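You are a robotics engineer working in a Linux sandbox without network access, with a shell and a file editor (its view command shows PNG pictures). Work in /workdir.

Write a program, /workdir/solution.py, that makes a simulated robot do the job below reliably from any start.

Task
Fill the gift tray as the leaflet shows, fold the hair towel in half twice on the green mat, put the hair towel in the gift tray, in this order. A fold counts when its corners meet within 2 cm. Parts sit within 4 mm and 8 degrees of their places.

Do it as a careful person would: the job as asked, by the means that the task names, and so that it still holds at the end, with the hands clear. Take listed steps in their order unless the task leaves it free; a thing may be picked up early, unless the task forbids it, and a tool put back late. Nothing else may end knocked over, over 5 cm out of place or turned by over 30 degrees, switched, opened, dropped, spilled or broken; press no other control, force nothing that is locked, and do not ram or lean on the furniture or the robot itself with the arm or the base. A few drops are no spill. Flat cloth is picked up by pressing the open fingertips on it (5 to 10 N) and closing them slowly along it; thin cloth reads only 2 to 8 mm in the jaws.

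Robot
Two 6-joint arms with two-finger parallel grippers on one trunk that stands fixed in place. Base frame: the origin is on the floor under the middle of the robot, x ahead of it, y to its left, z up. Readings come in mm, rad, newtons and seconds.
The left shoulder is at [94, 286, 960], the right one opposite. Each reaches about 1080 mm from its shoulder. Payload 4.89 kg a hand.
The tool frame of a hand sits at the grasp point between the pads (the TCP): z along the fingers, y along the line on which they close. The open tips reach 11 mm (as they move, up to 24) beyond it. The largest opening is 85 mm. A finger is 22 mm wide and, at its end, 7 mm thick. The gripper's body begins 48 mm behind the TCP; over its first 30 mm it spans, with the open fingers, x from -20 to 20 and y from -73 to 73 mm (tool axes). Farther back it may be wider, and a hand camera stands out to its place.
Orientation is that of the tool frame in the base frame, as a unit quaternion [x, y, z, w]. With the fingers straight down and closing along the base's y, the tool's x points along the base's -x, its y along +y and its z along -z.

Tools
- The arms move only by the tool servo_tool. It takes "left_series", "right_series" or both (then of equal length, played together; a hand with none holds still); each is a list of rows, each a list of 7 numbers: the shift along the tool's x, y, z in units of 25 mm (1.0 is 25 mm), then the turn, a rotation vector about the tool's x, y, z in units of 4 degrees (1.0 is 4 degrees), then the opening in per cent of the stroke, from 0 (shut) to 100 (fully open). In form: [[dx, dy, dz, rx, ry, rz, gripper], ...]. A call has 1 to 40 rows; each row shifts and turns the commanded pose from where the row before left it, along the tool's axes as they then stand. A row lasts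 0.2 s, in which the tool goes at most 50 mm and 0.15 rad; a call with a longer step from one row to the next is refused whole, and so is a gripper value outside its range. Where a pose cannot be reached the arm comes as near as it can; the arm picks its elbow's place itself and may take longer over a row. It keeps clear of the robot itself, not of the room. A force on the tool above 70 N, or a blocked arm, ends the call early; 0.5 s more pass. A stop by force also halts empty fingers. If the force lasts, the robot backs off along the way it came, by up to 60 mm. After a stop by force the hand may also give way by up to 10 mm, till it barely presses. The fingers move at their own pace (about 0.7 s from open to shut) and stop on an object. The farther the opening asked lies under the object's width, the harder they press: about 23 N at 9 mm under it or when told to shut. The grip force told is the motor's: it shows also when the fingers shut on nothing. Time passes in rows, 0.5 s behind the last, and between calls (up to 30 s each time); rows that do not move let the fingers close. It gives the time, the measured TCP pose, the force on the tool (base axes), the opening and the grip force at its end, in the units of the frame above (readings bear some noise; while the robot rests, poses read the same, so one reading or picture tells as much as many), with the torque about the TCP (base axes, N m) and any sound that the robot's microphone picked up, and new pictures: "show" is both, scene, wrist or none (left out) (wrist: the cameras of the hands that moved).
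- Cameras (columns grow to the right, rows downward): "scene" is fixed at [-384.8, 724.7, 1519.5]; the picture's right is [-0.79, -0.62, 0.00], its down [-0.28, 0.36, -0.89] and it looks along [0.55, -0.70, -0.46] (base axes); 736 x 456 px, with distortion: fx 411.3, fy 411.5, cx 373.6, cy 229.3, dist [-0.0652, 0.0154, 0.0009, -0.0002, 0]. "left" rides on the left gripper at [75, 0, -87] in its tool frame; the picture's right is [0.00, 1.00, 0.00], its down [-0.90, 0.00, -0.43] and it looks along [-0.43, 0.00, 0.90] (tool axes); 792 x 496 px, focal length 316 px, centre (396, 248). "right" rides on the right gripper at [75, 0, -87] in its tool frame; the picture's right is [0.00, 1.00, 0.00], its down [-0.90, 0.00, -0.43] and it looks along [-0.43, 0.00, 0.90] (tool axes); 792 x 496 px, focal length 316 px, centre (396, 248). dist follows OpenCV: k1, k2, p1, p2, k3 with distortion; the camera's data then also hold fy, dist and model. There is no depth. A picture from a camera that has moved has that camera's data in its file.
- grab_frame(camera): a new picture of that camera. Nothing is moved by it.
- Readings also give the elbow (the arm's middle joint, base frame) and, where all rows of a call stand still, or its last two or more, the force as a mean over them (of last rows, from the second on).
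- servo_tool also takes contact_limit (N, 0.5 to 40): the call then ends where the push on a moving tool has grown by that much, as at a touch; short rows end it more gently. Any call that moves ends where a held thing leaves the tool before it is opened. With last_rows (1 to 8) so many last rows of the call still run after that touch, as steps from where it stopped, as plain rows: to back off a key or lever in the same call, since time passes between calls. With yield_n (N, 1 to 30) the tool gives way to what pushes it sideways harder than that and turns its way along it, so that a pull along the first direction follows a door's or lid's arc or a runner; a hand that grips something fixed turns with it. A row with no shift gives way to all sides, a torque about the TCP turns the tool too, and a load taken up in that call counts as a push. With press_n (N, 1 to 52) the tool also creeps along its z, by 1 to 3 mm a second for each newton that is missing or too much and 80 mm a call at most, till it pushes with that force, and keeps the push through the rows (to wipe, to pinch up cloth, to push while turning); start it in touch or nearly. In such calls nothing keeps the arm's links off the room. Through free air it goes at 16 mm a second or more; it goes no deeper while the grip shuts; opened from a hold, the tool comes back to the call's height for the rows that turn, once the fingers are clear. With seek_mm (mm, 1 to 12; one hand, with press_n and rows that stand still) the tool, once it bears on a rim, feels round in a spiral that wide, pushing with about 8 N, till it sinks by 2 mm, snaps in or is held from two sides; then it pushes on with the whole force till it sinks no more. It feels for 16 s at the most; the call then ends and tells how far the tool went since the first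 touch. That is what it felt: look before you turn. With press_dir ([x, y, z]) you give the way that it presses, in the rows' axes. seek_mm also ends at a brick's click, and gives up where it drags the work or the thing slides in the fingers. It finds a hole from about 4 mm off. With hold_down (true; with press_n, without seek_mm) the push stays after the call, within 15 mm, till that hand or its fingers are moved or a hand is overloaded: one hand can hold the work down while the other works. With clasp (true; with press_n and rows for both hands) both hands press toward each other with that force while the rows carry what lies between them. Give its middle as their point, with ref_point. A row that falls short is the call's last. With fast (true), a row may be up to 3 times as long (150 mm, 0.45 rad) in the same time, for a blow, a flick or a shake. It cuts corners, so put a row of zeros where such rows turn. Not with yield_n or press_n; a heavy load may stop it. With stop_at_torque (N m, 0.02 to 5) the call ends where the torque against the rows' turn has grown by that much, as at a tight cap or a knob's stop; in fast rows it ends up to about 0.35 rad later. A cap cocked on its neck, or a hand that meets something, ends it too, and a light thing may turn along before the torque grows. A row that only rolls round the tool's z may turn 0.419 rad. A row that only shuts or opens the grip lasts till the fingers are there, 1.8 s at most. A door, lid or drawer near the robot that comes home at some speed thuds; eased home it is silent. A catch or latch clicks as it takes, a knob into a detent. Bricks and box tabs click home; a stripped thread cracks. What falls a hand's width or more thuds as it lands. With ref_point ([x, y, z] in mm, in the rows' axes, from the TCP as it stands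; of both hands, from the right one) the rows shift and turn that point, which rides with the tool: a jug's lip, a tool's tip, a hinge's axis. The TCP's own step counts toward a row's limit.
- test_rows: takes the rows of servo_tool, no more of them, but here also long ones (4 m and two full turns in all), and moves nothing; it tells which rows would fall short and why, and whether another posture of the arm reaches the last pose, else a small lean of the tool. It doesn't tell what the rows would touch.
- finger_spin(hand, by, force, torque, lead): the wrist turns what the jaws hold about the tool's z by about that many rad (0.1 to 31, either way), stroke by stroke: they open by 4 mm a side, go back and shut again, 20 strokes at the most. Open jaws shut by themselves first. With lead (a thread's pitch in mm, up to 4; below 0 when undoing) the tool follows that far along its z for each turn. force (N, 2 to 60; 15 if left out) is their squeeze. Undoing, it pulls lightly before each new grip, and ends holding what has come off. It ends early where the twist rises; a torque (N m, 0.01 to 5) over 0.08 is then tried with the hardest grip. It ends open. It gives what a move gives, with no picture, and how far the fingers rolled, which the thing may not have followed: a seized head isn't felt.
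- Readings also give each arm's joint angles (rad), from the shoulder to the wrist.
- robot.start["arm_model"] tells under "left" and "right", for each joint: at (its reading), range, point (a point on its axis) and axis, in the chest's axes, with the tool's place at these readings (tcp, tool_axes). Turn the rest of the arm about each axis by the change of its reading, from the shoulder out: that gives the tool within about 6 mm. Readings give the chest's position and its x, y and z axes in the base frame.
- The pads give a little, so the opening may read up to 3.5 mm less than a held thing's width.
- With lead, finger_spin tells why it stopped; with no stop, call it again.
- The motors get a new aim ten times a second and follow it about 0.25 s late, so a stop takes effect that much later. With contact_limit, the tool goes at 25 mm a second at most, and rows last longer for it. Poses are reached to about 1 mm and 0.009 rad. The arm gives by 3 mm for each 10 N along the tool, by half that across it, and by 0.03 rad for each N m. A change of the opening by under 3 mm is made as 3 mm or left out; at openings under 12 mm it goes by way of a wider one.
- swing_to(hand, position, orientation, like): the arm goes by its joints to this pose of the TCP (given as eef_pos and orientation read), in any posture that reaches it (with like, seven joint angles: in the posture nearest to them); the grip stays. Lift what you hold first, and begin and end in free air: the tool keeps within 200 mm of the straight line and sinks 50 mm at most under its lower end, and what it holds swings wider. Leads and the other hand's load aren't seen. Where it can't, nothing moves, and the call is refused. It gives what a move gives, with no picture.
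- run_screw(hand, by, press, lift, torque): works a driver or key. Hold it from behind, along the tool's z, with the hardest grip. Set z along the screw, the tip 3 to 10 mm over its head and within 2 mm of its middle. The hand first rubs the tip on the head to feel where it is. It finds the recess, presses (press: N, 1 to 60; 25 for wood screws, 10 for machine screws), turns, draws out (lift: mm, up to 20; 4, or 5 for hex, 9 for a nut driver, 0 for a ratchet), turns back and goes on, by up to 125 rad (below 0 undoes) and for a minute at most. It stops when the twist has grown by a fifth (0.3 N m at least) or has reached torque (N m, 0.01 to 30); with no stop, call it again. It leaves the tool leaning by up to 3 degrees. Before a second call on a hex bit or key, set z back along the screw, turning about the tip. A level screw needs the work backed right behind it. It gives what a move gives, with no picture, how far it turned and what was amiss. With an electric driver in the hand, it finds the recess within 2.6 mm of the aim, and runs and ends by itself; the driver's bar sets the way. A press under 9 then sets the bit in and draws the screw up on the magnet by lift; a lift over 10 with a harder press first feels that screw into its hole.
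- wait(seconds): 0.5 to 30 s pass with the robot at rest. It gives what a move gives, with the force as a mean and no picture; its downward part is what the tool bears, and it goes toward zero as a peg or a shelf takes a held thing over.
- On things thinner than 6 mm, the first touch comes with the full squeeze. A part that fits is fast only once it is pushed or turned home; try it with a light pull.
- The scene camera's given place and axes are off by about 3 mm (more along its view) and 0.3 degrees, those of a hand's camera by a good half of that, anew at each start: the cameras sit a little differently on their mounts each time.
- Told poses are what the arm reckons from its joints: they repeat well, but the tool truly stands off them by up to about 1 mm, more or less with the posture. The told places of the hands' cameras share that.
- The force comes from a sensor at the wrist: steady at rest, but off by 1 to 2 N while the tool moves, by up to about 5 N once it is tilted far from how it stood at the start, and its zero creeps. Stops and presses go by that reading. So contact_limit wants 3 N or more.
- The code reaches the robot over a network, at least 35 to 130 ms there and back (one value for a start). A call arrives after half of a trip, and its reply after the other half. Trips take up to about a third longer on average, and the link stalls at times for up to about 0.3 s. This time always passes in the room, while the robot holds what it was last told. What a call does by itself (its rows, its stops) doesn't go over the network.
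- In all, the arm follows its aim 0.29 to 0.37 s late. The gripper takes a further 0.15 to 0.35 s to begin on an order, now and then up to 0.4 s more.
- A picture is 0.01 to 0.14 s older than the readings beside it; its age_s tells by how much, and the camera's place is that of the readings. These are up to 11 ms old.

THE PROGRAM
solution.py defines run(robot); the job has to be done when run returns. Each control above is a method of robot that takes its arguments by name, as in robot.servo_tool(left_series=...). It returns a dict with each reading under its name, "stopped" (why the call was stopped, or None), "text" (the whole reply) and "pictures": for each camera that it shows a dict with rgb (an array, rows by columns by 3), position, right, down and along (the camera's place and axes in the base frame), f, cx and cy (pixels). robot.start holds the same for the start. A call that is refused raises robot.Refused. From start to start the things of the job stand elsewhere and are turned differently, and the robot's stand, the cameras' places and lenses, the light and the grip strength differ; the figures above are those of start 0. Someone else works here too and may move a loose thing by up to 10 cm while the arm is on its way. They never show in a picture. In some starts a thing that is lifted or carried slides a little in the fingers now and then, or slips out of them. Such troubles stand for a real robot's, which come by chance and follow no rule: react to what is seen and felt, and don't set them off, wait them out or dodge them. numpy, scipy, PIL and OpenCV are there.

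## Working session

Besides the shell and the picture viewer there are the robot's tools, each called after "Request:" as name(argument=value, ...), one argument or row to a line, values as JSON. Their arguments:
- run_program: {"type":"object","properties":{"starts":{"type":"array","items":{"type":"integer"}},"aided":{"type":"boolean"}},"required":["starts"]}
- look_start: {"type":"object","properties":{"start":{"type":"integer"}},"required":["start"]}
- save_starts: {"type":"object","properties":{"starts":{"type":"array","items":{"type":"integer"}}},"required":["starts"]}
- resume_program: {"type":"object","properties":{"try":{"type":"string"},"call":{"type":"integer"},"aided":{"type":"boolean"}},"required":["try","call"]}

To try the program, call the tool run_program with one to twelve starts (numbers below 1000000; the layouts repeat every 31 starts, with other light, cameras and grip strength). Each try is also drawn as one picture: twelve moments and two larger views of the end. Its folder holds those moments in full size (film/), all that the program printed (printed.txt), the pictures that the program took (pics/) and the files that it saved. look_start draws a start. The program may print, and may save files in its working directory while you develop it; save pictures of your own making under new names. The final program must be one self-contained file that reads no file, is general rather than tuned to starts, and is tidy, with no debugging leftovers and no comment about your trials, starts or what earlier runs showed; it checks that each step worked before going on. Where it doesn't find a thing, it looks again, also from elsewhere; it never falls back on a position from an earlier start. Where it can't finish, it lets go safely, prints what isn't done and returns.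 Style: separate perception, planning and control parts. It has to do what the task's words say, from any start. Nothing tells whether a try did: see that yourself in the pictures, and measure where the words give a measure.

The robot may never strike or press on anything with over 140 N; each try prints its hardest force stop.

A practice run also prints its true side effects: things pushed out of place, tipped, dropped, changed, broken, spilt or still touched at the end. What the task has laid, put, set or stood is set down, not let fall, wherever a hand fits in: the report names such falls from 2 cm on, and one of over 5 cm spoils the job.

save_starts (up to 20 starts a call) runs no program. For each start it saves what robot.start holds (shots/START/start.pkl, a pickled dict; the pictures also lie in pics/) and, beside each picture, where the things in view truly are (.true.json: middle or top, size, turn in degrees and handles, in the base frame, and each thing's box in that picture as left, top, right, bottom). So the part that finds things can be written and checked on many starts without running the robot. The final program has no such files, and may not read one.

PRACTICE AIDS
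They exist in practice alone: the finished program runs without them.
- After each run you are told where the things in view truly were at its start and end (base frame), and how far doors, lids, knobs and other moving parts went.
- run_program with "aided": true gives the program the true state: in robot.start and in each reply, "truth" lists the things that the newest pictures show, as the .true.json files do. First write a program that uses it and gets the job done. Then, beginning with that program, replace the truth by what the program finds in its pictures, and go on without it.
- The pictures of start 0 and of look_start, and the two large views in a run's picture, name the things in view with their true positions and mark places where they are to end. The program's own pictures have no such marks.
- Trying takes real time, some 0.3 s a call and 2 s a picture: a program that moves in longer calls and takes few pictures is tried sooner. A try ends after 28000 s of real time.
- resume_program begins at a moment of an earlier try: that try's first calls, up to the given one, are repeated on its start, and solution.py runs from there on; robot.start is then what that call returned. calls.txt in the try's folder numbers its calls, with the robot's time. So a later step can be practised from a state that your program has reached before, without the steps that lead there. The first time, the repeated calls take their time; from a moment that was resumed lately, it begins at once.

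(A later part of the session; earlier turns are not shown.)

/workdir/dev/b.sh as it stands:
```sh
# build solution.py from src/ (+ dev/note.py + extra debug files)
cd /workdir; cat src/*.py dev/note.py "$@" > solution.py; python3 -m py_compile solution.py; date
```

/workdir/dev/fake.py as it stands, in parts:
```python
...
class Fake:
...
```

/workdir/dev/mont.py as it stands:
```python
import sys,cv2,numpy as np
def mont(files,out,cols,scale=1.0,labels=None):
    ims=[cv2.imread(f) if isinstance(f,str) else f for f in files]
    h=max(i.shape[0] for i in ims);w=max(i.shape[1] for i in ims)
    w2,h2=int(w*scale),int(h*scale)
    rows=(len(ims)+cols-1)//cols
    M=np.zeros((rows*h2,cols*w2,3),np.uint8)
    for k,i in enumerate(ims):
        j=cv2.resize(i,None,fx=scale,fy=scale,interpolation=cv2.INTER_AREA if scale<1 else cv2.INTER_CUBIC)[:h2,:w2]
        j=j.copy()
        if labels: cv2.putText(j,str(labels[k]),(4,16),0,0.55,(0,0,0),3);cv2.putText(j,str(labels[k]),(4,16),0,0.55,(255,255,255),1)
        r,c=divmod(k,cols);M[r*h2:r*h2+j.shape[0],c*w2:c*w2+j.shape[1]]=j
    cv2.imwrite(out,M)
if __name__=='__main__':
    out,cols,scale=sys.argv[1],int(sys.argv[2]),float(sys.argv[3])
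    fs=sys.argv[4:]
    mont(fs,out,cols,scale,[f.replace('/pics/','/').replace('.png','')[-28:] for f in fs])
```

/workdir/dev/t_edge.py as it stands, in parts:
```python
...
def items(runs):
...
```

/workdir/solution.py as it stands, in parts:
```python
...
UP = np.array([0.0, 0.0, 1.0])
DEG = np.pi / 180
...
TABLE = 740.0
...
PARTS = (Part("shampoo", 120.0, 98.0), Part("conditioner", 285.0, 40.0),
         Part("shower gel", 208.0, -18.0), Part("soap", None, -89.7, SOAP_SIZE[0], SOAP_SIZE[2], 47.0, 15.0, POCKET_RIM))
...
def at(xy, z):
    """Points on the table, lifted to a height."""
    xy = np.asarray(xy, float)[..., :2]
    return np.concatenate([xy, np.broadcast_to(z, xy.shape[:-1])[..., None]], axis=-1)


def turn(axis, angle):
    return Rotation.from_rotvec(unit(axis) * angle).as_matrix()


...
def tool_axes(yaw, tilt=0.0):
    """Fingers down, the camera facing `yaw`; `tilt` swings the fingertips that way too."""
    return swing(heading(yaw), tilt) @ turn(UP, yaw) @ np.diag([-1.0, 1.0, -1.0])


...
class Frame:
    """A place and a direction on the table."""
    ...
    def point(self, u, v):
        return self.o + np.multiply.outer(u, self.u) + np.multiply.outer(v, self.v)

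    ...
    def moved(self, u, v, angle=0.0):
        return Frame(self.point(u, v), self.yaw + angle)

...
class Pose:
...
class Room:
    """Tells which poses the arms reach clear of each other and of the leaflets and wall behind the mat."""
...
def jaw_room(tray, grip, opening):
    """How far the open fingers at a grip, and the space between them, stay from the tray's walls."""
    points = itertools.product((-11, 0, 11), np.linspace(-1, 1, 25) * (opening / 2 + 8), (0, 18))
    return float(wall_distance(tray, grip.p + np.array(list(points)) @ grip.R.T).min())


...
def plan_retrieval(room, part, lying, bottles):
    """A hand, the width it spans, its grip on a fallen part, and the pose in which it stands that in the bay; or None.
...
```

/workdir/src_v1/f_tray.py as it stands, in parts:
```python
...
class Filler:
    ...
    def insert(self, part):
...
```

```bash
cd /workdir; cat src/f_tray.py
```

```text
# ================================================================= the job

class Bench:
    """Finds the mat and the tray, and keeps the room's record of them up to date."""

    def __init__(self, hands):
        self.hands, self.room = hands, hands.room

    def survey(self):
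        """Find the mat and the tray from high above, tilting the cameras further where they are not seen."""
        hands, views = self.hands, []
        for height, tilt in ((440, 12), (480, 30), (480, -10)):
            goals = {h: Pose(at(hands.aim[h].p, TABLE + height), tool_axes(0.0, tilt * DEG)) for h in HANDS}
            near = {h: goal.toward(self.room.rest(h).raised(goal.p[2]), 0.5) for h, goal in goals.items()}
            hands.travel([goals, near], jaws=dict.fromkeys(HANDS, 0.0))
            views += [hands.view(h) for h in HANDS]
            found = find_mat_and_tray(views)
            if found:
                self.room.mat, self.room.tray = found
                return
        raise Setback("the mat and the tray are not to be seen")

    def look_at_tray(self, turns=0):
        """A view of the tray's front row and the parts before it, which also brings the tray's frame up to date."""
        for attempt in range(3):
            tray = self.room.tray
            yaws = tray.yaw + np.roll([0, 180, 90, -90], -turns - attempt) * DEG
            view = self.hands.look(tray.point(WELL_ROW - 10, 0), 340, yaws)
            tray = fit_tray(view, tray, 18.0)
            if tray:
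                self.room.tray = tray
                return view
            self.survey()
        raise Setback("the tray is not to be seen")


class Filler:
    """Puts the bottles and the soap into the tray's front row."""

    LOOK_HEIGHT = 255.0
    LIFT, HIGH_LIFT = 37.0, 91.0  # to clear the tray's walls, and the standing bottles too
    TRIES = 7

    def __init__(self, hands, bench):
        self.hands, self.bench, self.room = hands, bench, hands.room
        ends = self.room.tray.point(WELL_ROW, np.array([-150, 150]))
        self.hand = min(HANDS, key=lambda h: np.linalg.norm(ends - self.room.arms[h].base[:2], axis=1).max())
        self.places = dict.fromkeys(PARTS)
        self.upset = set()  # parts that may have fallen over
        self.cramped = set()  # parts that have to be moved into the open before they can be gripped as usual

    def fill(self):
        """Put in each part that is not yet in its place, and tell which ones are still missing."""
        missing = self.take_stock()
        if missing:
            self.room.filled = False
            self.hands.calibrate(self.hand, self.room.tray.point(WELL_ROW, 0), self.LOOK_HEIGHT)
        for _ in range(2):
            for part in missing:
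                self.persist(part)
            missing = missing and self.take_stock()
        self.room.filled = True
        return missing

    def persist(self, part):
        for attempt in range(self.TRIES):
            try:
                if (part not in self.upset and attempt < 2) or self.stand_up(part, attempt == 4 or part in self.cramped):
                    self.put_in(part)
                return
            except Setback as setback:
                print(f"Trying again: {setback}")
                self.let_go()

    def take_stock(self, turns=0):
        """Note where the parts stand, and tell which of them are not in their places."""
        view = self.bench.look_at_tray(turns)
        for part in PARTS:
            was_seated = self.is_seated(part, 7)
            self.places[part] = find_part(view, part, self.room.tray.moved(WELL_ROW, 0), (360, 560))
            if was_seated and not self.is_seated(part, 7):
                self.places[part] = self.find_at_seat(part) or self.places[part]
        note_stock(self)
        return [part for part in PARTS if part in self.upset or not self.is_seated(part, 7)]

    def find_at_seat(self, part):
        return find_part(self.look_down(self.seat(part).o), part, self.seat(part), (120, 120), TRAY_FLOOR)

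    def seat(self, part):
        return self.room.tray.moved(WELL_ROW, part.seat)

    def is_seated(self, part, within):
        place, seat = self.places[part], self.seat(part)
        return (place is not None and length(place.o - seat.o) < within
                and (part.hue is not None or abs(wrap(place.yaw - seat.yaw, np.pi)) < 8 * DEG))

    def floor(self, xy):
        return TRAY_FLOOR if self.room.tray.holds(xy, TRAY_SIZE) else TABLE

    def other_bottles(self, part):
        return [place.o for other, place in self.places.items() if place and other is not part and other.hue is not None]

    def along_row(self):
        """The two ways to hold the hand across the row, the one nearer to its present turn first."""
        facing = bearing(-self.hands.aim[self.hand].R[:, 0])
        return sorted(self.room.tray.yaw + np.array([90, -90]) * DEG, key=lambda yaw: abs(wrap(yaw - facing)))

    def look_down(self, xy):
        return self.hands.look(xy, self.LOOK_HEIGHT, self.along_row(), [self.hand], slants=(0, 8, 16), lead=0.0)

    def look_at_seat(self, part):
        """Take the tray's frame anew, from straight above a part's seat."""
        for attempt in range(3):
            tray = fit_tray(self.look_down(self.seat(part).o), self.room.tray)
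            if tray:
                self.room.tray = tray
                return
            self.take_stock()
        raise Setback("the tray is not to be seen")

    def locate(self, part):
        """The part's place as seen from straight above it."""
        for attempt in range(4):
            known = self.places[part]
            if known:
                place = self.places[part] = find_part(self.look_down(known.o), part, known, (240, 240), self.floor(known.o))
                if place and length(place.o - known.o) < 12:
                    return place
            if not self.places[part]:
                self.take_stock(attempt + 1)
        self.upset.add(part)
        raise Setback(f"the {part.name} is not seen standing")

    def put_in(self, part):
        self.look_at_seat(part)
        place = self.locate(part)
        origin = self.pick(part, place)
        seat = Pose(at(self.seat(part).o, TRAY_FLOOR + part.grip), tool_axes(self.along_row()[0]))
        self.set_down(part, seat)
        if not self.is_home(part, seat):
            self.set_down(part, origin)
            raise Setback(f"the {part.name} does not go into its place")
        self.let_go()
        self.places[part] = self.find_at_seat(part)
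        note_seat(self, part)
        if not self.is_seated(part, 4.5):
            raise Setback(f"the {part.name} does not sit in its place")
        self.upset.discard(part)

    def pick(self, part, place):
        """Grip a standing part from above; the pose in which that was done."""
        hands, hand, opening = self.hands, self.hand, part.width + 13
        yaws = place.yaw + np.array([90, -90]) * DEG if part.hue is None else self.along_row()[0] + np.arange(0, 360, 15) * DEG
        yaws = sorted(yaws, key=lambda yaw: abs(wrap(yaw - self.along_row()[0]))
                      - min(finger_room(place.o, yaw, opening, self.other_bottles(part)), 10))
        height = self.floor(place.o) + part.grip
        above = hands.travel([{hand: Pose(at(place.o, height + 65), tool_axes(yaw))} for yaw in yaws], {hand: opening})[hand]
        now = find_part(hands.view(hand), part, place, (240, 240), self.floor(place.o))
        if now and length(now.o - place.o) > 13:
            self.places[part] = now
            raise Setback(f"the {part.name} has moved")
        self.upset.add(part)
        if jaw_room(self.room.tray, above.raised(height), opening) < 0:
            self.cramped.add(part)
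            raise Setback(f"the {part.name} stands too near the tray's wall")
        hands.move({hand: [above.raised(height + 40)]})
        if hands.feel(hand, above.raised(height), 6):
            raise Setback(f"the fingers met something above the {part.name}")
        self.grip(hand, part, part.width)
        return hands.aim[hand]

    def grip(self, hand, part, width):
        self.hands.set_jaws({hand: width - 12}, rows=3, rest=3)
        if abs(self.hands.opening(hand) - width + 1.5) > 4:
            raise Setback(f"the {part.name} is not in the jaws")

    def set_down(self, part, goal):
        """Carry the held part, as low as the other things allow, and lower it till it stands on something."""
        hands, hand, start = self.hands, self.hand, self.hands.aim[self.hand]
        way = low_way(start.p[:2], goal.p[:2], self.other_bottles(part), 43 if part.hue is not None else 52)
        height = TABLE + part.grip + part.slide + (self.LIFT if way else self.HIGH_LIFT)
        stops = [Pose(at(xy, height), axes) for xy, axes in zip(way or [start.p, goal.p], (start.R, goal.R, goal.R))]
        note_carry(self, part, way, stops)
        hands.move({hand: [*stops, goal.raised(part.rim + part.grip + part.slide + 6)]}, 120)
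        for limit in (4, 6, 8):
            hands.feel(hand, goal.shifted(-2 * UP), limit, 20)
            if abs(hands.opening(hand) - part.width + 1.5) > 4:
                raise Setback(f"the {part.name} slipped from the fingers")
            if hands.pose(hand).p[2] < goal.p[2] + 8 or hands.force(hand)[2] > 3:
                return

    def is_home(self, part, seat):
        """Whether the held part is down in its seat. One that has slid in the fingers gets there early."""
        hands, hand = self.hands, self.hand
        early = hands.pose(hand).p[2] - seat.p[2]
        if early < 8:
            return True
        tray = fit_tray(hands.view(hand), self.room.tray)
        note(' EARLY', part.name, round(early, 1), hands.force(hand).round(), tray and self.room.tray.local(tray.o).round(1), end='')
        if tray is None or length(tray.point(WELL_ROW, part.seat) - seat.p[:2]) > 5:
            return False
        if early > part.rim - TRAY_FLOOR - 3:
            hands.play({hand: [hands.aim[hand]] * 2}, press_n=8, seek_mm=4)
            note(' SEEK', (hands.pose(hand).p - seat.p).round(1), hands.reply['text'][:160], end='')
        return hands.pose(hand).p[2] - seat.p[2] < part.slide

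    def let_go(self):
        """Lower whatever is held till it stands, open the fingers and rise."""
        hands = self.hands
        for hand in HANDS:
            if hands.opening(hand) > hands.jaws[hand] + 5 and hands.force(hand)[2] < 2 and hands.aim[hand].p[2] > TABLE + 75:
                hands.feel(hand, hands.aim[hand].raised(TABLE + 35), 5)
            if hands.aim[hand].p[2] < SAFE:
                hands.set_jaws({hand: hands.opening(hand) + 12}, rows=2)
                hands.rise(hand)

    def search(self, part):
        """The pose of a part that may have fallen over or rolled away, or None."""
        hands, tray = self.hands, self.room.tray
        last = self.places[part] or self.seat(part)
        tried = self.other_bottles(part) if part.hue is None else []
        for u, v in ((-130, 0), (0, 0), (-130, -300), (-130, 300), (100, -300), (100, 300), (-130, -600)):
            try:
                view = hands.look(tray.point(u, v), 400, tray.yaw + np.array([0, 2, 1, -1]) * 90 * DEG)
            except Setback:
                continue
            standing = find_part(view, part, last, (360, 560))
            for near in patches(view, part, last)[:4] + ([standing.o] if standing else []):
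                if self.room.mat.local(near)[0] < LEAFLET_FOOT and all(length(near - xy) > 25 for xy in tried):
                    tried.append(near)
                    pose = find_fallen(hands.look_around(near, 280), part, near, self.floor(near))
                    note_fallen(self, part, pose, near)
                    if pose:
                        return pose
        return None

    def stand_up(self, part, anyway):
        """Bring a part to stand, in the empty bay unless it stands already; False if it is lost."""
        self.take_stock()
        for go in range(3):
            pose = self.search(part)
            if pose is None:
                return False
            self.places[part] = Frame(pose.p[:2], 0.0)
            standing = pose.R[2, 2] > 0.9 and pose.p[2] < self.floor(pose.p) + part.height / 2 + 12
            if standing and (go or not anyway):
                return True
            self.retrieve(part, pose)
        raise Setback(f"the {part.name} does not stand")

    def retrieve(self, part, lying):
        hands, plan = self.hands, plan_retrieval(self.room, part, lying, self.other_bottles(part))
        if plan is None:
            raise Setback(f"the {part.name} lies out of reach")
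        hand, width, grip, down = plan
        hands.travel([{hand: grip.raised(SAFE)}], {hand: width + 16})
        hands.feel(hand, grip.shifted(-4 * UP), 4)
        hands.move({hand: [hands.aim[hand].shifted(1.5 * UP)]})
        self.grip(hand, part, width)
        hands.move({hand: [grip.raised(SAFE), down.raised(SAFE), down.shifted(25 * UP)]}, 120)
        hands.feel(hand, down.shifted(-12 * UP), 4, 15)
        hands.set_jaws({hand: width + 16}, rows=4)
        hands.feel(hand, down.shifted(20 * UP - 40 * down.R[:, 2]), 8)
        hands.rise(hand)
        self.places[part] = self.room.tray.moved(BAY, 0)
        self.cramped.discard(part)
```

```bash
cd /workdir; cat src/g_towel.py src/h_run.py dev/note.py dev/cfg.py dev/x2.py
```

```text
class Folder:
    """Spreads the towel, folds it twice and tows it into the tray, going by what it looks like after each step."""

    LOOK_HEIGHT, CLOSE_HEIGHT = 450.0, 240.0
    STEPS = 60
    # The towel's width and length after no, one and two folds, and by how much each may be off.
    SHAPES = (((TOWEL_WIDTH, TOWEL_LENGTH), (13, 36)),
              ((TOWEL_WIDTH / 2 + 5, TOWEL_LENGTH + 7), (9, 14)),
              ((TOWEL_WIDTH / 2 + 8, TOWEL_LENGTH / 2 + 4), (16, 28)))

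    def __init__(self, hands, bench):
        self.hands, self.bench, self.room = hands, bench, hands.room
        self.place = plan_place(self.room.mat)
        self.watcher = self.room.nearest(self.place.o)[0]
        self.expected, self.away = self.room.mat.o, self.place.u
        self.held, self.missed = [], []
        self.share = 0.0  # of the towel's face that showed before it was last spread
        self.stage = 0  # the number of folds made; 3 once the towel is in the tray
        self.rejected = 0  # folds that were found untrue
        self.fruitless = 0  # grows with the steps that have led to no fold

    def finish(self):
        """Go on till the towel lies folded in the tray."""
        corners = self.room.mat.corners(np.array(MAT_SIZE) - 120)
        spot = min(corners, key=lambda xy: length(xy - self.room.arms[self.watcher].base[:2]))
        self.hands.calibrate(self.watcher, spot, self.LOOK_HEIGHT)
        for _ in range(self.STEPS):
            try:
                note_step(self)
                if self.step():
                    return
            except Setback as setback:
                print(f"Trying again: {setback}")
                self.fruitless += 2
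                self.lay_back()
        raise Setback("the towel did not come to lie folded in the tray")

    def step(self):
        """Do what the towel's present shape calls for; True once it lies neatly in the tray."""
        cloth = self.inspect()
        sheet = cloth.sheet(self.away)
        note_cloth(self, cloth, sheet)
        folds = next((k for k, shape in enumerate(self.SHAPES[:self.stage + 1]) if sheet and sheet.measures(*shape)), None)
        if cloth.on_tray:
            in_bay = folds == 2 and self.room.tray.moved(BAY, 0).holds(sheet.corners, np.add(BAY_SIZE, 24)).all()
            if in_bay and self.is_neat(sheet, 3):
                return True
        elif folds is not None and self.is_neat(sheet, folds):
            if (self.fold_lengthwise, self.fold_crosswise, self.stow)[folds](sheet):
                self.stage, self.fruitless = folds + 1, 0
                return False
        bundled, self.stage = self.stage > 0 and cloth.share < 0.4, 0
        if bundled or cloth.on_tray or self.fruitless >= (14 if cloth.share > 0.8 else 10):
            self.fruitless = 0
            self.fetch(cloth)
        else:
            self.fruitless += 1
            self.open_out(cloth)
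        return False

    def inspect(self):
        """The towel's outline, from more than one place where a first view does not hold all of it."""
        hands, room, views, target = self.hands, self.room, [], self.expected
        sights = [room.tray.o, room.mat.point(0, -150), room.mat.point(0, 150), room.mat.o]
        for attempt, sight in enumerate(sights):
            watchers = [self.watcher] if length(target - self.place.o) < 250 else HANDS
            views.append(hands.look(target, self.LOOK_HEIGHT + 20 * attempt, [bearing(self.away), 0.0], watchers,
                                    slants=(10, 17, 24, 32, 40), lead=10.0, jaws=dict.fromkeys(HANDS, 0.0)))
            if any(hands.holds_cloth(h) for h in HANDS):
                raise Setback("the towel hangs from the fingers")
            cloth = Cloth(views, room.mat, room.tray)
            if cloth.found and cloth.hidden.mean() < 0.01:
                break
            target = cloth.outline[cloth.hidden].mean(0) if cloth.found else sight
        if not cloth.found:
            raise Setback("the towel is not to be seen")
        self.expected = cloth.centre
        return cloth

    def look_closely(self, xy):
        return self.hands.look(xy, self.CLOSE_HEIGHT, bearing(self.away) + np.array([0, 90, -90, 180]) * DEG, lead=8.0)

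    def is_neat(self, sheet, stage):
        """Whether the towel lies flat and the folds made so far are true, as seen from close above."""
        leeway = 0.5 * self.rejected
        neat = sheet.rounded < (13, 10, 14, 14)[stage] + 4 * leeway and (stage < 2 or sheet.sides[2] < TOWEL_LENGTH / 2 + 11 + leeway)
        if neat and stage > 0:
            z, limit = ((MAT_TOP + 9, 13.5), (MAT_TOP + 16, 15), (TRAY_FLOOR + 16, 15.5))[stage - 1]
            corners = [sheet.corner(k) for k in ((1, 2) if stage == 1 else (1,))]
            neat = all(corner_spread(self.look_closely(c.tip - 40 * c.outward), c, z) + note_close(self, stage, sheet) < limit + leeway for c in corners)
        note('' if neat else ' REJECT', end='')
        self.rejected += stage > 0 and not neat
        return neat

    def take(self, grips, height, openings, lean=(0.0, 0.0)):
        """Pinch the cloth at each grip, feeling for it from a height; each opening is tried in turn."""
        hands = self.hands
        hands.travel([{h: grip.shifted(height * UP) for h, grip in grips.items()}], dict.fromkeys(grips, openings[0]))
        for hand, grip in grips.items():
            hands.feel(hand, pressed(grip), 4)
        for hand, grip in grips.items():
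            further = list(openings[1:])
            while not hands.pinch(hand, lean):
                note_held(self, f'MISS {hand[0]} {hands.opening(hand)}')
                if not further:
                    self.missed.append(grip.p[:2])
                    raise Setback("the fingers did not get hold of the towel")
                hands.set_jaws({hand: NIP}, rest=1)
                hands.move({hand: [grip.raised(hands.aim[hand].p[2] + 20)]}, 100)
                hands.set_jaws({hand: further.pop(0)}, rest=1)
                hands.feel(hand, pressed(grip), 4)
        self.missed = []

    def carry(self, ways, speed):
        """Move hands that hold the towel, and see that they still do."""
        self.hands.move(ways, speed, eased=True)
        if not all(self.hands.holds_cloth(hand) for hand in ways):
            raise Setback("the towel slipped from the fingers")

    def slide(self, start, goal):
        """Push the towel over the mat with two fingertips."""
        hands = self.hands
        hand, first, last = plan_slide(self.room, start, goal)
        hands.travel([{hand: first}], {hand: 70})
        note_held(self, f'slide {hand[0]} {start.local(goal.o).round()} {wrap(goal.yaw - start.yaw) / DEG:.0f}')
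        hands.feel(hand, pressed(first), 3)
        hands.move({hand: [last.raised(hands.aim[hand].p[2])]}, 70, eased=True,
                   press_n=3, press_dir=[float(v) for v in -first.R[2]])
        hands.move({hand: [hands.aim[hand].raised(SAFE)]}, 120)
        self.expected = goal.o

    def open_out(self, cloth):
        """Lift the towel by two corners, stretch the cloth between them and trail it on to the mat."""
        hands, place = self.hands, self.place
        pairs = corner_pairs(cloth, place, self.held, self.missed)
        astray = length(cloth.centre - place.o) > 40
        plan = plan_opening(self.room, place, pairs[:1] if astray else pairs[:5])
        if plan is None:
            return self.slide(Frame(cloth.centre, place.yaw), place.moved(0, 0, 0 if astray else 30 * DEG))
        both, half = plan

        def ways(half, part):
            return {spreading.hand: spreading.way(half)[part] for spreading in both}

        doubled = cloth.share < min(0.66, self.share + 0.06)
        self.take({spreading.hand: spreading.grip for spreading in both}, 45, (NIP, NIP + 4, PINCH) if doubled else (PINCH, GRASP))
        self.share = 0.0 if doubled else cloth.share
        note('nip' * doubled, end='')
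        note_open(self, both)
        self.carry({spreading.hand: [spreading.grip.raised(SAFE)] for spreading in both}, 150)
        self.carry(ways(half, np.s_[:1]), 150)
        widest = 176 if doubled and min(hands.opening(h) for h in HANDS) <= 4.2 else 195
        hands.play(hands.tracks(ways(widest, np.s_[:1]), 12), contact_limit=3.5)
        tips = [hands.pose(h).p + FINGER_TIP * hands.pose(h).R[:, 2] for h in HANDS]
        half = min(length(tips[0] - tips[1]) / 2 - 2, widest)
        note_held(self, f'half {half:.0f}')
        self.carry(ways(half, np.s_[1:2]), 150)
        hands.move(ways(half, np.s_[2:]), 130, eased=True)
        self.held = [(s.way(half)[-1].p[:2], times_held(s.grip.p[:2], self.held) + 1) for s in both]
        self.expected, self.away = place.o, place.u
        hands.set_jaws(dict.fromkeys(HANDS, 30), rest=1)
        hands.move({h: [drawn_back(hands.aim[h], 20, 90)] for h in HANDS}, 150)

    def fold_lengthwise(self, sheet):
        """Lift the towel by its long middle line, so that the halves hang together, and lay them down."""
        hands = self.hands
        plan = plan_lengthwise_fold(self.room, sheet)
        if plan is None:
            return False
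        ways, strip = plan
        self.take({h: way[0] for h, way in ways.items()}, 14, (PINCH, GRASP))
        self.held, self.share = [(strip.point(-60, v), 2) for v in (190, -190)], 1.0
        note_held(self, 'f1')
        self.carry({h: way[1:-4] for h, way in ways.items()}, 120)
        self.carry({h: way[-4:] for h, way in ways.items()}, 120)
        self.expected, self.away = strip.o, strip.u
        hands.set_jaws({h: max(16, 2.75 * hands.opening(h) + 3) for h in HANDS}, rest=1)
        hands.move({h: [drawn_back(hands.aim[h], 35, 14)] for h in HANDS}, 100)
        hands.move({h: [drawn_back(hands.aim[h], 10, 70)] for h in HANDS}, 100, dict.fromkeys(HANDS, 36))
        return True

    def fold_crosswise(self, strip):
        """Carry the left end of the strip over to the right one, and pull it on till the stripe lies in the fold."""
        hands = self.hands
        plan = plan_crosswise_fold(self.room, strip)
        if plan is None:
            return False
        hand = plan.hand
        self.held, self.share = [], 1.0
        self.take({hand: plan.grip}, 14, [GRASP], -strip.frame.v)
        note_held(self, f'f2 {note_f2}')
        pulled = self.pull_over(plan, 2 * STRIPE * strip.hem_left)
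        note(f' pulled {pulled:.0f}', end='')
        self.expected = strip.frame.point(0, -TOWEL_LENGTH / 4)
        gone, jaws = (0, 5, 12, 18, 20), (20, 34, 46, 50, 50)
        hands.play({hand: [plan.pose(plan.SHORT - pulled - v, 34, opening) for v, opening in zip(gone, jaws)]}, {hand: jaws})
        hands.move({hand: plan.away()[:2]}, 80)
        self.sweep(plan.frame)
        return True

    def pull_over(self, plan, late):
        """Carry the held end over, and pull it on till the ends meet; how far that was.

        The stripe comes up over the fold just as they do, or so much later where it lies beyond the middle.
        """
        hand, spine = plan.hand, plan.frame.moved(-40, 205)
        for pulled in late + np.arange(0, plan.FARTHEST, plan.HOP):
            self.carry({hand: plan.arc(pulled) if pulled == late else plan.hop(pulled)}, 130 if pulled == late else 100)
            showing = stripe_showing(self.hands.view(hand), spine)
            if showing > 1.1:
                goal = pulled - late + np.interp(showing, (1.1, 2.5, 4.5), (4.5, 3, 0))
                if late:
                    self.carry({hand: plan.arc(pulled)[:1:-1] + plan.arc(goal - plan.HOP)[3:]}, 130)
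                if goal != pulled:
                    self.carry({hand: plan.hop(goal)}, 100)
                return goal
        self.stage = 0
        self.carry({hand: plan.arc()[::-1] + [plan.grip.shifted(10 * UP)]}, 130)
        raise Setback("the stripe did not come up over the fold")

    def sweep(self, frame):
        """Brush forward any end that lies folded back on top."""
        plan = plan_sweep(self.room, frame)
        if plan:
            hand, way = plan
            self.hands.travel([{hand: way[0]}], {hand: 56})
            self.hands.move({hand: way[1:]}, 80)

    def stow(self, packet):
        """Take the folded towel by its spine and tow it over the tray's wall into the bay."""
        hands, opening, onward = self.hands, 42.0, packet.frame.v
        self.bench.look_at_tray()
        tray = self.room.tray
        plan = plan_stowing(self.room, packet, tray)
        if plan is None:
            return False
        hand, ready, ways = plan
        hands.travel([{hand: ready}], {hand: opening})
        hands.feel(hand, ready.shifted(-16 * UP), 3, 20)
        hands.move({hand: [hands.aim[hand].shifted(at(-28 * onward, 1))]}, 60)
        jaws = np.r_[np.linspace(opening, 0, 7)[1:], 0, 0, 0]
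        shut = opening - np.maximum(np.r_[opening, jaws[:-1]], 12)
        hands.play({hand: [hands.aim[hand].shifted(at(-0.354 * gone * onward, -0.27 * gone)) for gone in shut]}, {hand: jaws})
        note_held(self, f'spine {hand[0]}')
        if hands.opening(hand) < 4:
            raise Setback("the fingers did not get hold of the folded towel")
        for way, speed in zip(ways, (100, 100, 60)):
            self.carry({hand: way}, speed)
        self.expected, self.away = tray.point(BAY, 0), tray.u
        end = hands.aim[hand]
        hands.play({hand: [end.shifted(rise * UP) for rise in (0, 2, 5, 7, 7)]}, {hand: [20, 26, 32, 32, 32]})
        hands.move({hand: ways[-1][:1]}, 50, {hand: 50})
        hands.move({hand: ways[-1][1:]}, 100)
        return True

    def fetch(self, cloth):
        """Take the towel with one hand, wherever and however it lies, and trail it on to the mat."""
        hand, grip = plan_fetching(self.room, cloth, self.place, self.missed)
        self.take({hand: grip}, 70, (NIP, PINCH))
        note_held(self, 'fetch')
        self.held, self.share = [], 0.0
        self.put_down(hand, plan_trailing(self.room, hand, grip, self.place))

    def put_down(self, hand, way):
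        self.expected, self.away = self.place.o, self.place.u
        self.hands.move({hand: way}, 150, eased=True)
        self.hands.set_jaws({hand: 45})
        self.hands.move({hand: [drawn_back(self.hands.aim[hand], 20, 90)]}, 150)

    def lay_back(self):
        """After a setback: trail what is still held on to the mat, let go and rise."""
        hands = self.hands
        for hand in sorted(HANDS, key=lambda h: (hands.holds_cloth(h), hands.aim[h].p[2])):
            with contextlib.suppress(Setback):
                if hands.holds_cloth(hand) and hands.aim[hand].p[2] > TABLE + 70 and not hands.holds_cloth(other_hand(hand)):
                    way = plan_trailing(self.room, hand, hands.aim[hand], self.place)
                    self.put_down(hand, way or [hands.aim[hand].raised(TABLE + 70)])
            with contextlib.suppress(Setback):
                hands.set_jaws({hand: max(hands.jaws[hand], 35)})
                hands.withdraw(hand)


def run(robot):
    hands = Hands(robot, Room(robot.start))
    bench = Bench(hands)
    missing, stowed = PARTS, False
    try:
        bench.survey()
        filler = Filler(hands, bench)
        missing = filler.fill()
        Folder(hands, bench).finish()
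        stowed = True
        missing = filler.fill()
    except Setback as setback:
        print(f"Giving up: {setback}")
    hands.retire()
    undone = [f"the {part.name} is not in its place" for part in missing] + ["the towel is not folded in the tray"] * (not stowed)
    print("Not done: " + "; ".join(undone) if undone else "Done.")
note_f2 = []
LOG = []
def note(*a, **k): print(*a, **k)
def truth_corners(f):
    t = [t for t in f.hands.dbg.get('truth') or [] if 'towel' in t['name']]
    return np.array(t[0]['own_corners']) if t else None
def rel(c, frame):
    q = frame.local(c); return q, round(max(length(a - b) for a in q for b in q))
def note_cloth(f, cloth, sheet):
    c = truth_corners(f); s = f"t{f.hands.reply['time']:.0f} a{cloth.share:.2f} {getattr(cloth, 'dbg', '')} {sheet.sides.round().astype(int).tolist() if sheet else ''}"
    if c is not None and sheet:
        q, S = rel(c, sheet.frame); k = sheet.frame.local(sheet.corners)
        if sheet.sides[2] < 300: q = q[np.argsort(c[:, 2])]; s += f' S{S} {(q - k[1]).round().astype(int).tolist()}'
        elif sheet.sides[0] < 200: q = q[np.argsort(c[:, 2] + 100 * (q[:, 1] > 0))]; s += f' {(q - k[[1, 1, 2, 2]]).round().astype(int).tolist()}'
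        else: s += f' {[(q[np.linalg.norm(q - p, axis=1).argmin()] - p).round().astype(int).tolist() for p in k]}'
    print(s.replace(', ', ','))
def note_held(f, tag): print(' ', tag, [f.hands.opening(h) for h in HANDS if f.hands.jaws[h] == 0 and f.hands.opening(h) > 0.5], end=';')
def note_rel(f, hand): pass
def grab(hands, hand):
    hands.dbg = hands.robot.grab_frame(camera=hand); return hands.dbg
def note_open(f, both):
    c = truth_corners(f); k = [] if c is None else [(int(np.linalg.norm(c[:, :2] - b.grip.p[:2], axis=1).argmin()), int(np.linalg.norm(c[:, :2] - b.grip.p[:2], axis=1).min())) for b in both]
    note_held(f, f"open{both[0].sense:+.0f} {k}".replace(', ', ','))
def note_where():
    import traceback; return '>'.join(f'{x.name}:{x.lineno}' for x in traceback.extract_stack()[-7:-3])
def note_why(s, poses, spare=0.0):
    for h, p in poses.items():
        if s.body(h, p, spare) is None:
            tag = f"{h[0]}{p.p.round().astype(int).tolist()}"; m, s.mat = s.mat, None; b = s.body(h, p, spare); s.mat = m
            if b is not None:
                e = s.RADII[:, None] - s.clearance(b); return f'{tag} obstacle seg{e.max(1).argmax()} by {e.max():.0f}'
            r = s.arms[h].solve(p)
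            return tag + (' reach' if r is None or r[0][2] < .17 + .04 * spare else ' cam' if (p.p + p.R @ [75, 0, -95])[2] < TABLE + 54 else f' joint/knuckle{r[0].round(1)}')
    return 'gap' + str([p.p.round().astype(int).tolist() for p in poses.values()])
def note_fail(hands, tracks):
    for k, poses in enumerate(zip(*tracks.values())):
        poses = {**hands.aim, **dict(zip(tracks, poses))}
        if not hands.room.allows(poses): print(' NOWAY', note_where(), k, note_why(hands.room, poses)); return
def note_stop(hands, options):
    if 'contact_limit' not in options or '70' in hands.reply['stopped']: print(' STOP', note_where(), hands.reply['stopped'][:70], {h[0]: (hands.pose(h).p.round().astype(int).tolist(), hands.force(h).round().tolist()) for h in HANDS})
def truth_part(f, part):
    return next((t for t in f.hands.dbg.get('truth') or [] if part.name in t['name'] and 'centre' in t), None)
def note_seat(f, part):
    p = f.places[part]; print(f' {part.name[:4]}', p and f.seat(part).local(p.o).round(1).tolist(), end='')
def note_carry(f, part, way, stops):
    if not way: print(' HIGH', end='')
def note_fallen(f, part, pose, near):
    t = truth_part(f, part)
    if t and pose: print('', t['tilt'], f.room.tray.local(np.array(t['centre'])).round().tolist(), 'near', round(length(near - t['centre'][:2])), pose and ((pose.p - t['centre']).round().astype(int).tolist(), round(np.degrees(np.arccos(min(1, pose.R[2, 2]))))))
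def note_stock(f):
    for part in PARTS:
        t, p = truth_part(f, part), f.places[part]
        if t and t['tilt'] < 5 and (p is None or length(p.o - t['centre'][:2]) > 8): print(f' STOCK {part.name[:4]}', p and round(length(p.o - t['centre'][:2])), end='')
def note_hop(f, plan): pass
CLOSE = []
class TimeUp(Exception): pass
def note_step(f):
    if f.hands.reply['time'] > TMAX: raise TimeUp('time')
def note_close(f, stage, sheet):
    import pickle; hands = f.hands
    CLOSE.append((stage, hands.dbg['pictures'], truth_corners(f), hands.camera_error, hands.gains, {h: hands.pose(h).R for h in HANDS}, vars(f.room.mat), vars(f.room.tray), sheet.corners))
    print(f'#{len(CLOSE) - 1}', end=''); pickle.dump(CLOSE, open('close.pkl', 'wb')); return 0
FILL, TMAX = True, 900
_run = run
def run(robot):
    if not FILL: Filler.fill = lambda s: setattr(s.room, 'filled', True) or []
    try: _run(robot)
    except TimeUp: print('TIME UP')
```

```bash
cd /workdir; bash dev/b.sh dev/cfg.py dev/x2.py; cat dev/dry.py; nproc; time timeout 550 python3 dev/dry.py 0 3 17 18 20 24 2>&1 | cut -c1-400 | tail -30
```

```text
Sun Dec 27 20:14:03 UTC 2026
"""towel steps on a fake robot, ideal shapes, all layouts"""
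import sys,time,os; sys.path.insert(0,'dev')
from fake import Fake; from truth import things
exec(open('solution.py').read())
Fake.grab_frame=lambda s,camera: {**s.st,'pictures':s.start['pictures']}
Hands.view=lambda s,h:None; _sc=itertools.cycle([0]*10+[1.5]); stripe_showing=lambda *a:next(_sc); view_shift=lambda *a:None; Bench.look_at_tray=lambda s,*a:None
HOLD=set()
Hands.pinch=lambda s,h,l:(s.set_jaws({h:0}),True)[1]
Hands.feel=lambda s,h,g,l,speed=25: s.move({h:[g.shifted(float(os.environ.get("FEEL",5))*UP)]})
log=[]; note_held=lambda f,t:log.append(t); note=lambda *a,**k:log.append(''.join(map(str,a)).replace(' ',''))
tl=lambda R:round(np.degrees(np.arccos(min(1,-R[2,2]))))
note_open=lambda f,b:log.append(f'o{b[0].sense:+.0f}'+'/'.join(f'{tl(x.grip.R)},{tl(x.axes)}' for x in b))
_look=Hands.look
def look(s,*a,**k):
    _look(s,*a,**k); h='l'; 0 and log.append(f"L{h[0]}{np.degrees(np.arccos(min(1,-s.aim[h].R[2,2]))):.0f}")
Hands.look=look
WHY=[]
_al=Room.allows
def why(s,poses,spare):
    for h,p in poses.items():
        if s.body(h,p,spare) is None:
            tag=f"{h[0]}{p.p.round().astype(int).tolist()}"; m,s.mat=s.mat,None; b=s.body(h,p,spare); s.mat=m
            if b is not None:
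                e=s.RADII[:,None]-s.clearance(b); return f'{tag} obstacle seg{e.max(1).argmax()} by {e.max():.0f}'
            r=s.arms[h].solve(p)
            return tag+(' reach' if r is None or r[0][2]<.17+.04*spare else ' cam' if (p.p+p.R@[75,0,-95])[2]<TABLE+54 else f' joint/knuckle{r[0].round(1)}')
    B=[s.body(h,p,spare) for h,p in poses.items()]; g=np.linalg.norm(B[0][:,None,:,None]-B[1][None,:,None,:],axis=-1).min((2,3))-s.RADII[:,None]-s.RADII
    return f'gap{"".join(h[0] for h in poses)}{[int(x) for x in np.unravel_index(g.argmin(),g.shape)]}{g.min():.0f} '+str([p.p.round().astype(int).tolist()+[tl(p.R),round(bearing(-p.R[:,0])/DEG)] for p in poses.values()])
def al(s,p,spare=0.):
    ok=_al(s,p,spare)
    if not ok and V: WHY.append(why(s,p,spare))
    return ok
Room.allows=al
class C:
    share=0.35
    def __init__(s,c,m=None): s.c=c; s.m=m; s.centre=(c.min(0)+c.max(0))/2
    stripe_between=lambda s,a,b:0
    def tips(s): m=s.c.mean(0) if s.m is None else s.m; return [Corner(p,np.array([heading(bearing(m-p)+a) for a in(-.7,.7)]),1.5) for p in s.c]
class S2:
    share=0.9
    def __init__(s,W,ks): s.t=[Sheet(W.corners((272,415))).corner(k) for k in ks]; s.centre=W.o
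    stripe_between=lambda s,a,b:0
    def tips(s): return s.t
done=set(); V=os.environ.get('V')
def main(i):
    T=things(i); m=T.get('green mat') or dict(top=[855,175],yaw=0); M=Frame(np.array(m['top'][:2],float),m['yaw']*DEG+np.pi/2)
    r=Fake(i); hands=Hands(r,Room(r.start)); b=Bench(hands); hands.room.mat=M; hands.room.tray=M.moved(55,390); hands.room.filled=True; t=time.time(); WHY.clear()
    f=Folder(hands,b); W=f.place; log.clear()
    full=(*M.o,M.yaw) not in done; done.add((*M.o,M.yaw))
    def see(xy): hands.look(xy,450,[bearing(f.away)],[f.watcher],slants=(10,17,24,32,40),lead=10)
    heap=np.array(T['hair towel']['own_corners'])[1:,:2]; St={}
    _slide=f.slide
    def slide(a,b): _slide(a,b); St['to']=b; St['by']=b.o-a.o
    f.slide=slide
    def again(fn,arg,nxt):
        St.clear(); fn(arg)
        if St: see(f.expected); arg=nxt(St.copy()); St.clear(); fn(arg); assert not St,'slid twice'
        return arg
    def cl(F,size):
        c=Cloth.__new__(Cloth); k=F.corners(size); c.outline=np.vstack([np.linspace(k[i],k[(i+1)%4],100,endpoint=False) for i in range(4)]); c.hidden=np.zeros(400,bool); c.centre=F.o; return c
    def fetch(F,size):
        t=time.time(); f.fetch(cl(F,size)); h=min(HANDS,key=lambda h:hands.aim[h].p[2]); log.append(f'fetch{h[0]}{W.local(hands.aim[h].p).round().astype(int).tolist()}{time.time()-t:.0f}s')
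    def close(F,size,stage):
        for k in ((1,2) if stage==1 else (1,)):
            c=Sheet(F.corners(size)).corner(k); f.look_closely(c.tip-40*c.outward)
        f.look_closely(F.o)
    def folds():
        assert f.fold_lengthwise(Sheet(W.corners((272,415)))),'no f1'; F=Frame(f.expected,bearing(f.away)); see(F.o); close(F,(140,420),1)
        WHY.clear(); assert f.fold_crosswise(Sheet(F.corners((140,420)))),'no f2'; see(f.expected); close(F.moved(0,-102),(140,215),2); St['P']=F.moved(0,-102)
        WHY.clear(); assert f.stow(Sheet(F.moved(0,-102).corners((140,215)))),'no stow'
        B=hands.room.tray.moved(BAY,0); hands.look(B.o,450,[bearing(f.away),0.],HANDS,slants=(10,17,24,32,40),lead=10); close(B,(140,215),3); fetch(B,(140,215)); fetch(St['P'],(140,215))
    def back(h):
        pl=plan_opening(hands.room,W,corner_pairs(S2(W,(0,3)),W,[],[]))[0]; hands.travel([{x.hand:x.way(170)[0] for x in pl}],{h:0,other_hand(h):30})
        f.lay_back(); assert all(length(hands.aim[x].p-hands.room.rest(x).p)<5 for x in HANDS),'not at rest'
    steps=[lambda:see(M.o),lambda:again(f.open_out,C(heap),lambda s:C(heap+s['by']))]
    if full: steps=steps+[lambda:see(W.o),lambda:f.open_out(C(np.array([W.point(130,205),W.point(130,-205),W.point(-110,90),W.point(-110,-90)]))),lambda:see(W.o),
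        lambda:f.open_out(S2(W,(0,3))),lambda:f.open_out(S2(W,(1,2))),folds,lambda:back('left'),lambda:back('right')]
    bad=False
    for k,s in enumerate(steps):
        WHY.clear()
        try: s()
        except (Setback,AssertionError,TypeError) as e: log.append(f'\n   <<{k} {str(e)[:14]}: {[w for w in WHY if '[480' not in w][:1]} .. {WHY[-1:]}>>'); bad=True
    if full or bad: print(i,M.o,round(M.yaw/DEG),M.local(W.o).round(),' '.join(x for x in log if x and x[:4] not in('open','half','f1') and x[0]!='L').replace("'",'').replace(', ',','),f'{time.time()-t:.0f}s',flush=True)
if __name__=='__main__':
    for i in map(int,sys.argv[1:]) if sys.argv[1:] else range(31): main(i)
2
0 [ 775. -155.] 0 [18.  0.] o-10,32/14,20 nip o+114,20/0,20 o-10,32/0,20 o+114,20/0,20 F1(28,-26,0,(1.0,8,8,0),(1.0,8,8,0)) f2 [r,0,0,0,0] pulled44 towl0,0,35 spine l fetch fetchl[-28,-168]0s fetch fetchr[0,190]0s 6s
3 [855. 175.] 90 [16. 62.] o+10,20/0,20 nip o-114,20/0,44 o-114,20/0,44 o+114,20/14,20 F1(81,24,90,(0.8,-8,-32,180),(1.0,16,8,0)) f2 [l,0,0,24,0] pulled44 towr16,0,35 spine r fetch fetchl[0,-190]0s fetch fetchl[-31,-180]0s 16s
17 [855.  75.] 90 [16. 62.] slide l [-146.   22.] 0 o+10,20/0,20 nip o-114,32/0,32 o-126,32/0,32 o+126,20/14,20 F1(81,24,90,(0.4,-16,-32,180),(1.0,8,8,0)) f2 [l,0,0,34,0] pulled44 towr0,0,35 spine r fetch fetchl[0,-190]0s fetch fetchl[0,-190]0s 16s
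20 [ 799. -269.] 45 [32. -0.] o-126,44/14,44 nip o+10,20/26,20 o-10,20/0,44 o+10,20/26,20 F1(-8,0,0,(1.0,8,8,0),(1.0,0,0,0)) f2 [r,0,0,12,0] pulled44 towl0,0,35 spine l fetch fetchr[0,-190]0s fetch fetchr[-23,204]0s 11s
real	0m50.988s
user	0m50.335s
sys	0m0.095s
```

```bash
cd /workdir; cat dev/t_ret.py | head -40; cat dev/t_soap4.py | head -20
```

```text
import sys,time; sys.path.insert(0,'dev')
from fake import Fake
exec(open('solution.py').read())
for i,m in {1:(825,-205,0),3:(855,175,90),28:(825,95,0)}.items():
    r=Fake(i); room=Room(r.start); M=Frame(np.array(m[:2],float),m[2]*DEG); room.mat=M; room.tray=T=M.moved(55,390); t=time.time()
    for (u,v,z,yaw,tilt) in ((-24,35,33,0,72),(34,0,21,0,90),(34,0,21,180,90),(-190,60,16,90,90),(-190,60,16,180,90),(-99,40,43,80,90)):
        P=Pose(at(T.point(u,v),TABLE+z),Rotation.from_euler('ZY',[T.yaw+yaw*DEG,tilt*DEG]).as_matrix())
        if not plan_retrieval(room,PARTS[1],P,[T.point(-99,98),T.point(-190,-18)]): print(' NONE',end='')
    print(i,round(time.time()-t))
import sys; sys.path.insert(0,'dev')
from t_soap2 import *
from mont import mont
old=find_soap
def new(view, around, size, foot):
    top = foot + SOAP_SIZE[2]
    plan = view.plan(around, size, top, 1.5)
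    colours = Colours(plan.rgb)
    cream = colours.pale() & (colours.yellow > 0.1) & (colours.red + colours.yellow < 0.34)
    best=(None,0)
    for frac in FR:
        m=cream & (colours.level > frac * np.percentile(colours.level[plan.seen], 99.5))
        r = best_rectangle(plan, plan.seen * (m * 2.0 - 1), SOAP_SIZE[:2], np.arange(0, 180, 6) * DEG, 6)
        if r[1]>best[1]: best=r
    soap,share=best
    if share < 1.0:
        return None,share
    probes = [[], []]
    for axis, side, sh in itertools.product(np.eye(2), (-1, 1), np.linspace(-0.4, 0.4, 10)):
        edge = (side * axis / 2 + sh * axis[::-1]) * SOAP_SIZE[:2]
```

```bash
cd /workdir; cat > dev/t_ret2.py <<'E'
import sys,time; sys.path.insert(0,'dev')
from fake import Fake
exec(open('solution.py').read())
for i,m in {1:(825,-205,0),3:(855,175,90),28:(825,95,0)}.items():
    r=Fake(i); room=Room(r.start); M=Frame(np.array(m[:2],float),m[2]*DEG); room.mat=M; room.tray=T=M.moved(55,390); t=time.time()
    for (u,v,yaw) in ((-152,-80,0),(-158,-80,10),(-162,-80,0),(-165,-60,0),(-165,-60,90),(-170,-60,45),(-120,-155,90),(-190,-80,0)):
        P=Pose(at(T.point(u,v),TABLE+20),turn(UP,T.yaw+yaw*DEG))
        g=Pose(at(P.p,TABLE+47),tool_axes(T.yaw+yaw*DEG+np.pi/2))
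        print((u,v,yaw),round(jaw_room(T,g,41)),end='')
        pl=plan_retrieval(room,PARTS[3],P,[T.point(-99,98),T.point(-99,40),T.point(-99,-18)])
        print(' NONE' if not pl else f' w{pl[1]}',end=' | ')
    print(i,round(time.time()-t))
E
python3 dev/t_ret2.py
```

```text
(-152, -80, 0) -1 [l lean 0>0 free 21] w50.0 | (-158, -80, 10) -2 [l lean 0>0 free 24] w50.0 | (-162, -80, 0) 0 [l lean 0>0 free 28] w50.0 | (-165, -60, 0) 2 [l lean 0>0 free 25] w50.0 | (-165, -60, 90) 20 [l lean 0>0 free 25] w28.0 | (-170, -60, 45) 8 [l lean 0>0 free 13] w28.0 | (-120, -155, 90) -1 [l lean 0>0 free 25] w50.0 | (-190, -80, 0) 28 [l lean 0>0 free 27] w28.0 | 1 5
(-152, -80, 0) -1 [l lean 0>0 free 21] w50.0 | (-158, -80, 10) -2 [l lean 0>0 free 24] w50.0 | (-162, -80, 0) 0 [l lean 0>0 free 28] w50.0 | (-165, -60, 0) 2 [l lean 0>0 free 19] w50.0 | (-165, -60, 90) 20 [l lean 0>0 free 19] w28.0 | (-170, -60, 45) 8 [l lean 0>0 free 13] w28.0 | (-120, -155, 90) -1 [l lean 0>0 free 25] w50.0 | (-190, -80, 0) 28 [l lean 0>0 free 27] w28.0 | 3 10
(-152, -80, 0) -1 [l lean 0>0 free 21] w50.0 | (-158, -80, 10) -2 [l lean 0>0 free 24] w50.0 | (-162, -80, 0) 0 [l lean 0>0 free 28] w50.0 | (-165, -60, 0) 2 [l lean 0>0 free 19] w50.0 | (-165, -60, 90) 20 [l lean 0>0 free 19] w28.0 | (-170, -60, 45) 8 [l lean 0>0 free 13] w28.0 | (-120, -155, 90) -1 [l lean 0>0 free 25] w50.0 | (-190, -80, 0) 28 [l lean 0>0 free 27] w28.0 | 28 4
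```

```bash
cd /workdir; echo "FILL, TMAX = True, 1500" > dev/cfg.py; bash dev/b.sh dev/cfg.py dev/x2.py; rm -rf src_v4; cp -r src src_v4
```

```text
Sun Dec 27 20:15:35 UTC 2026
```

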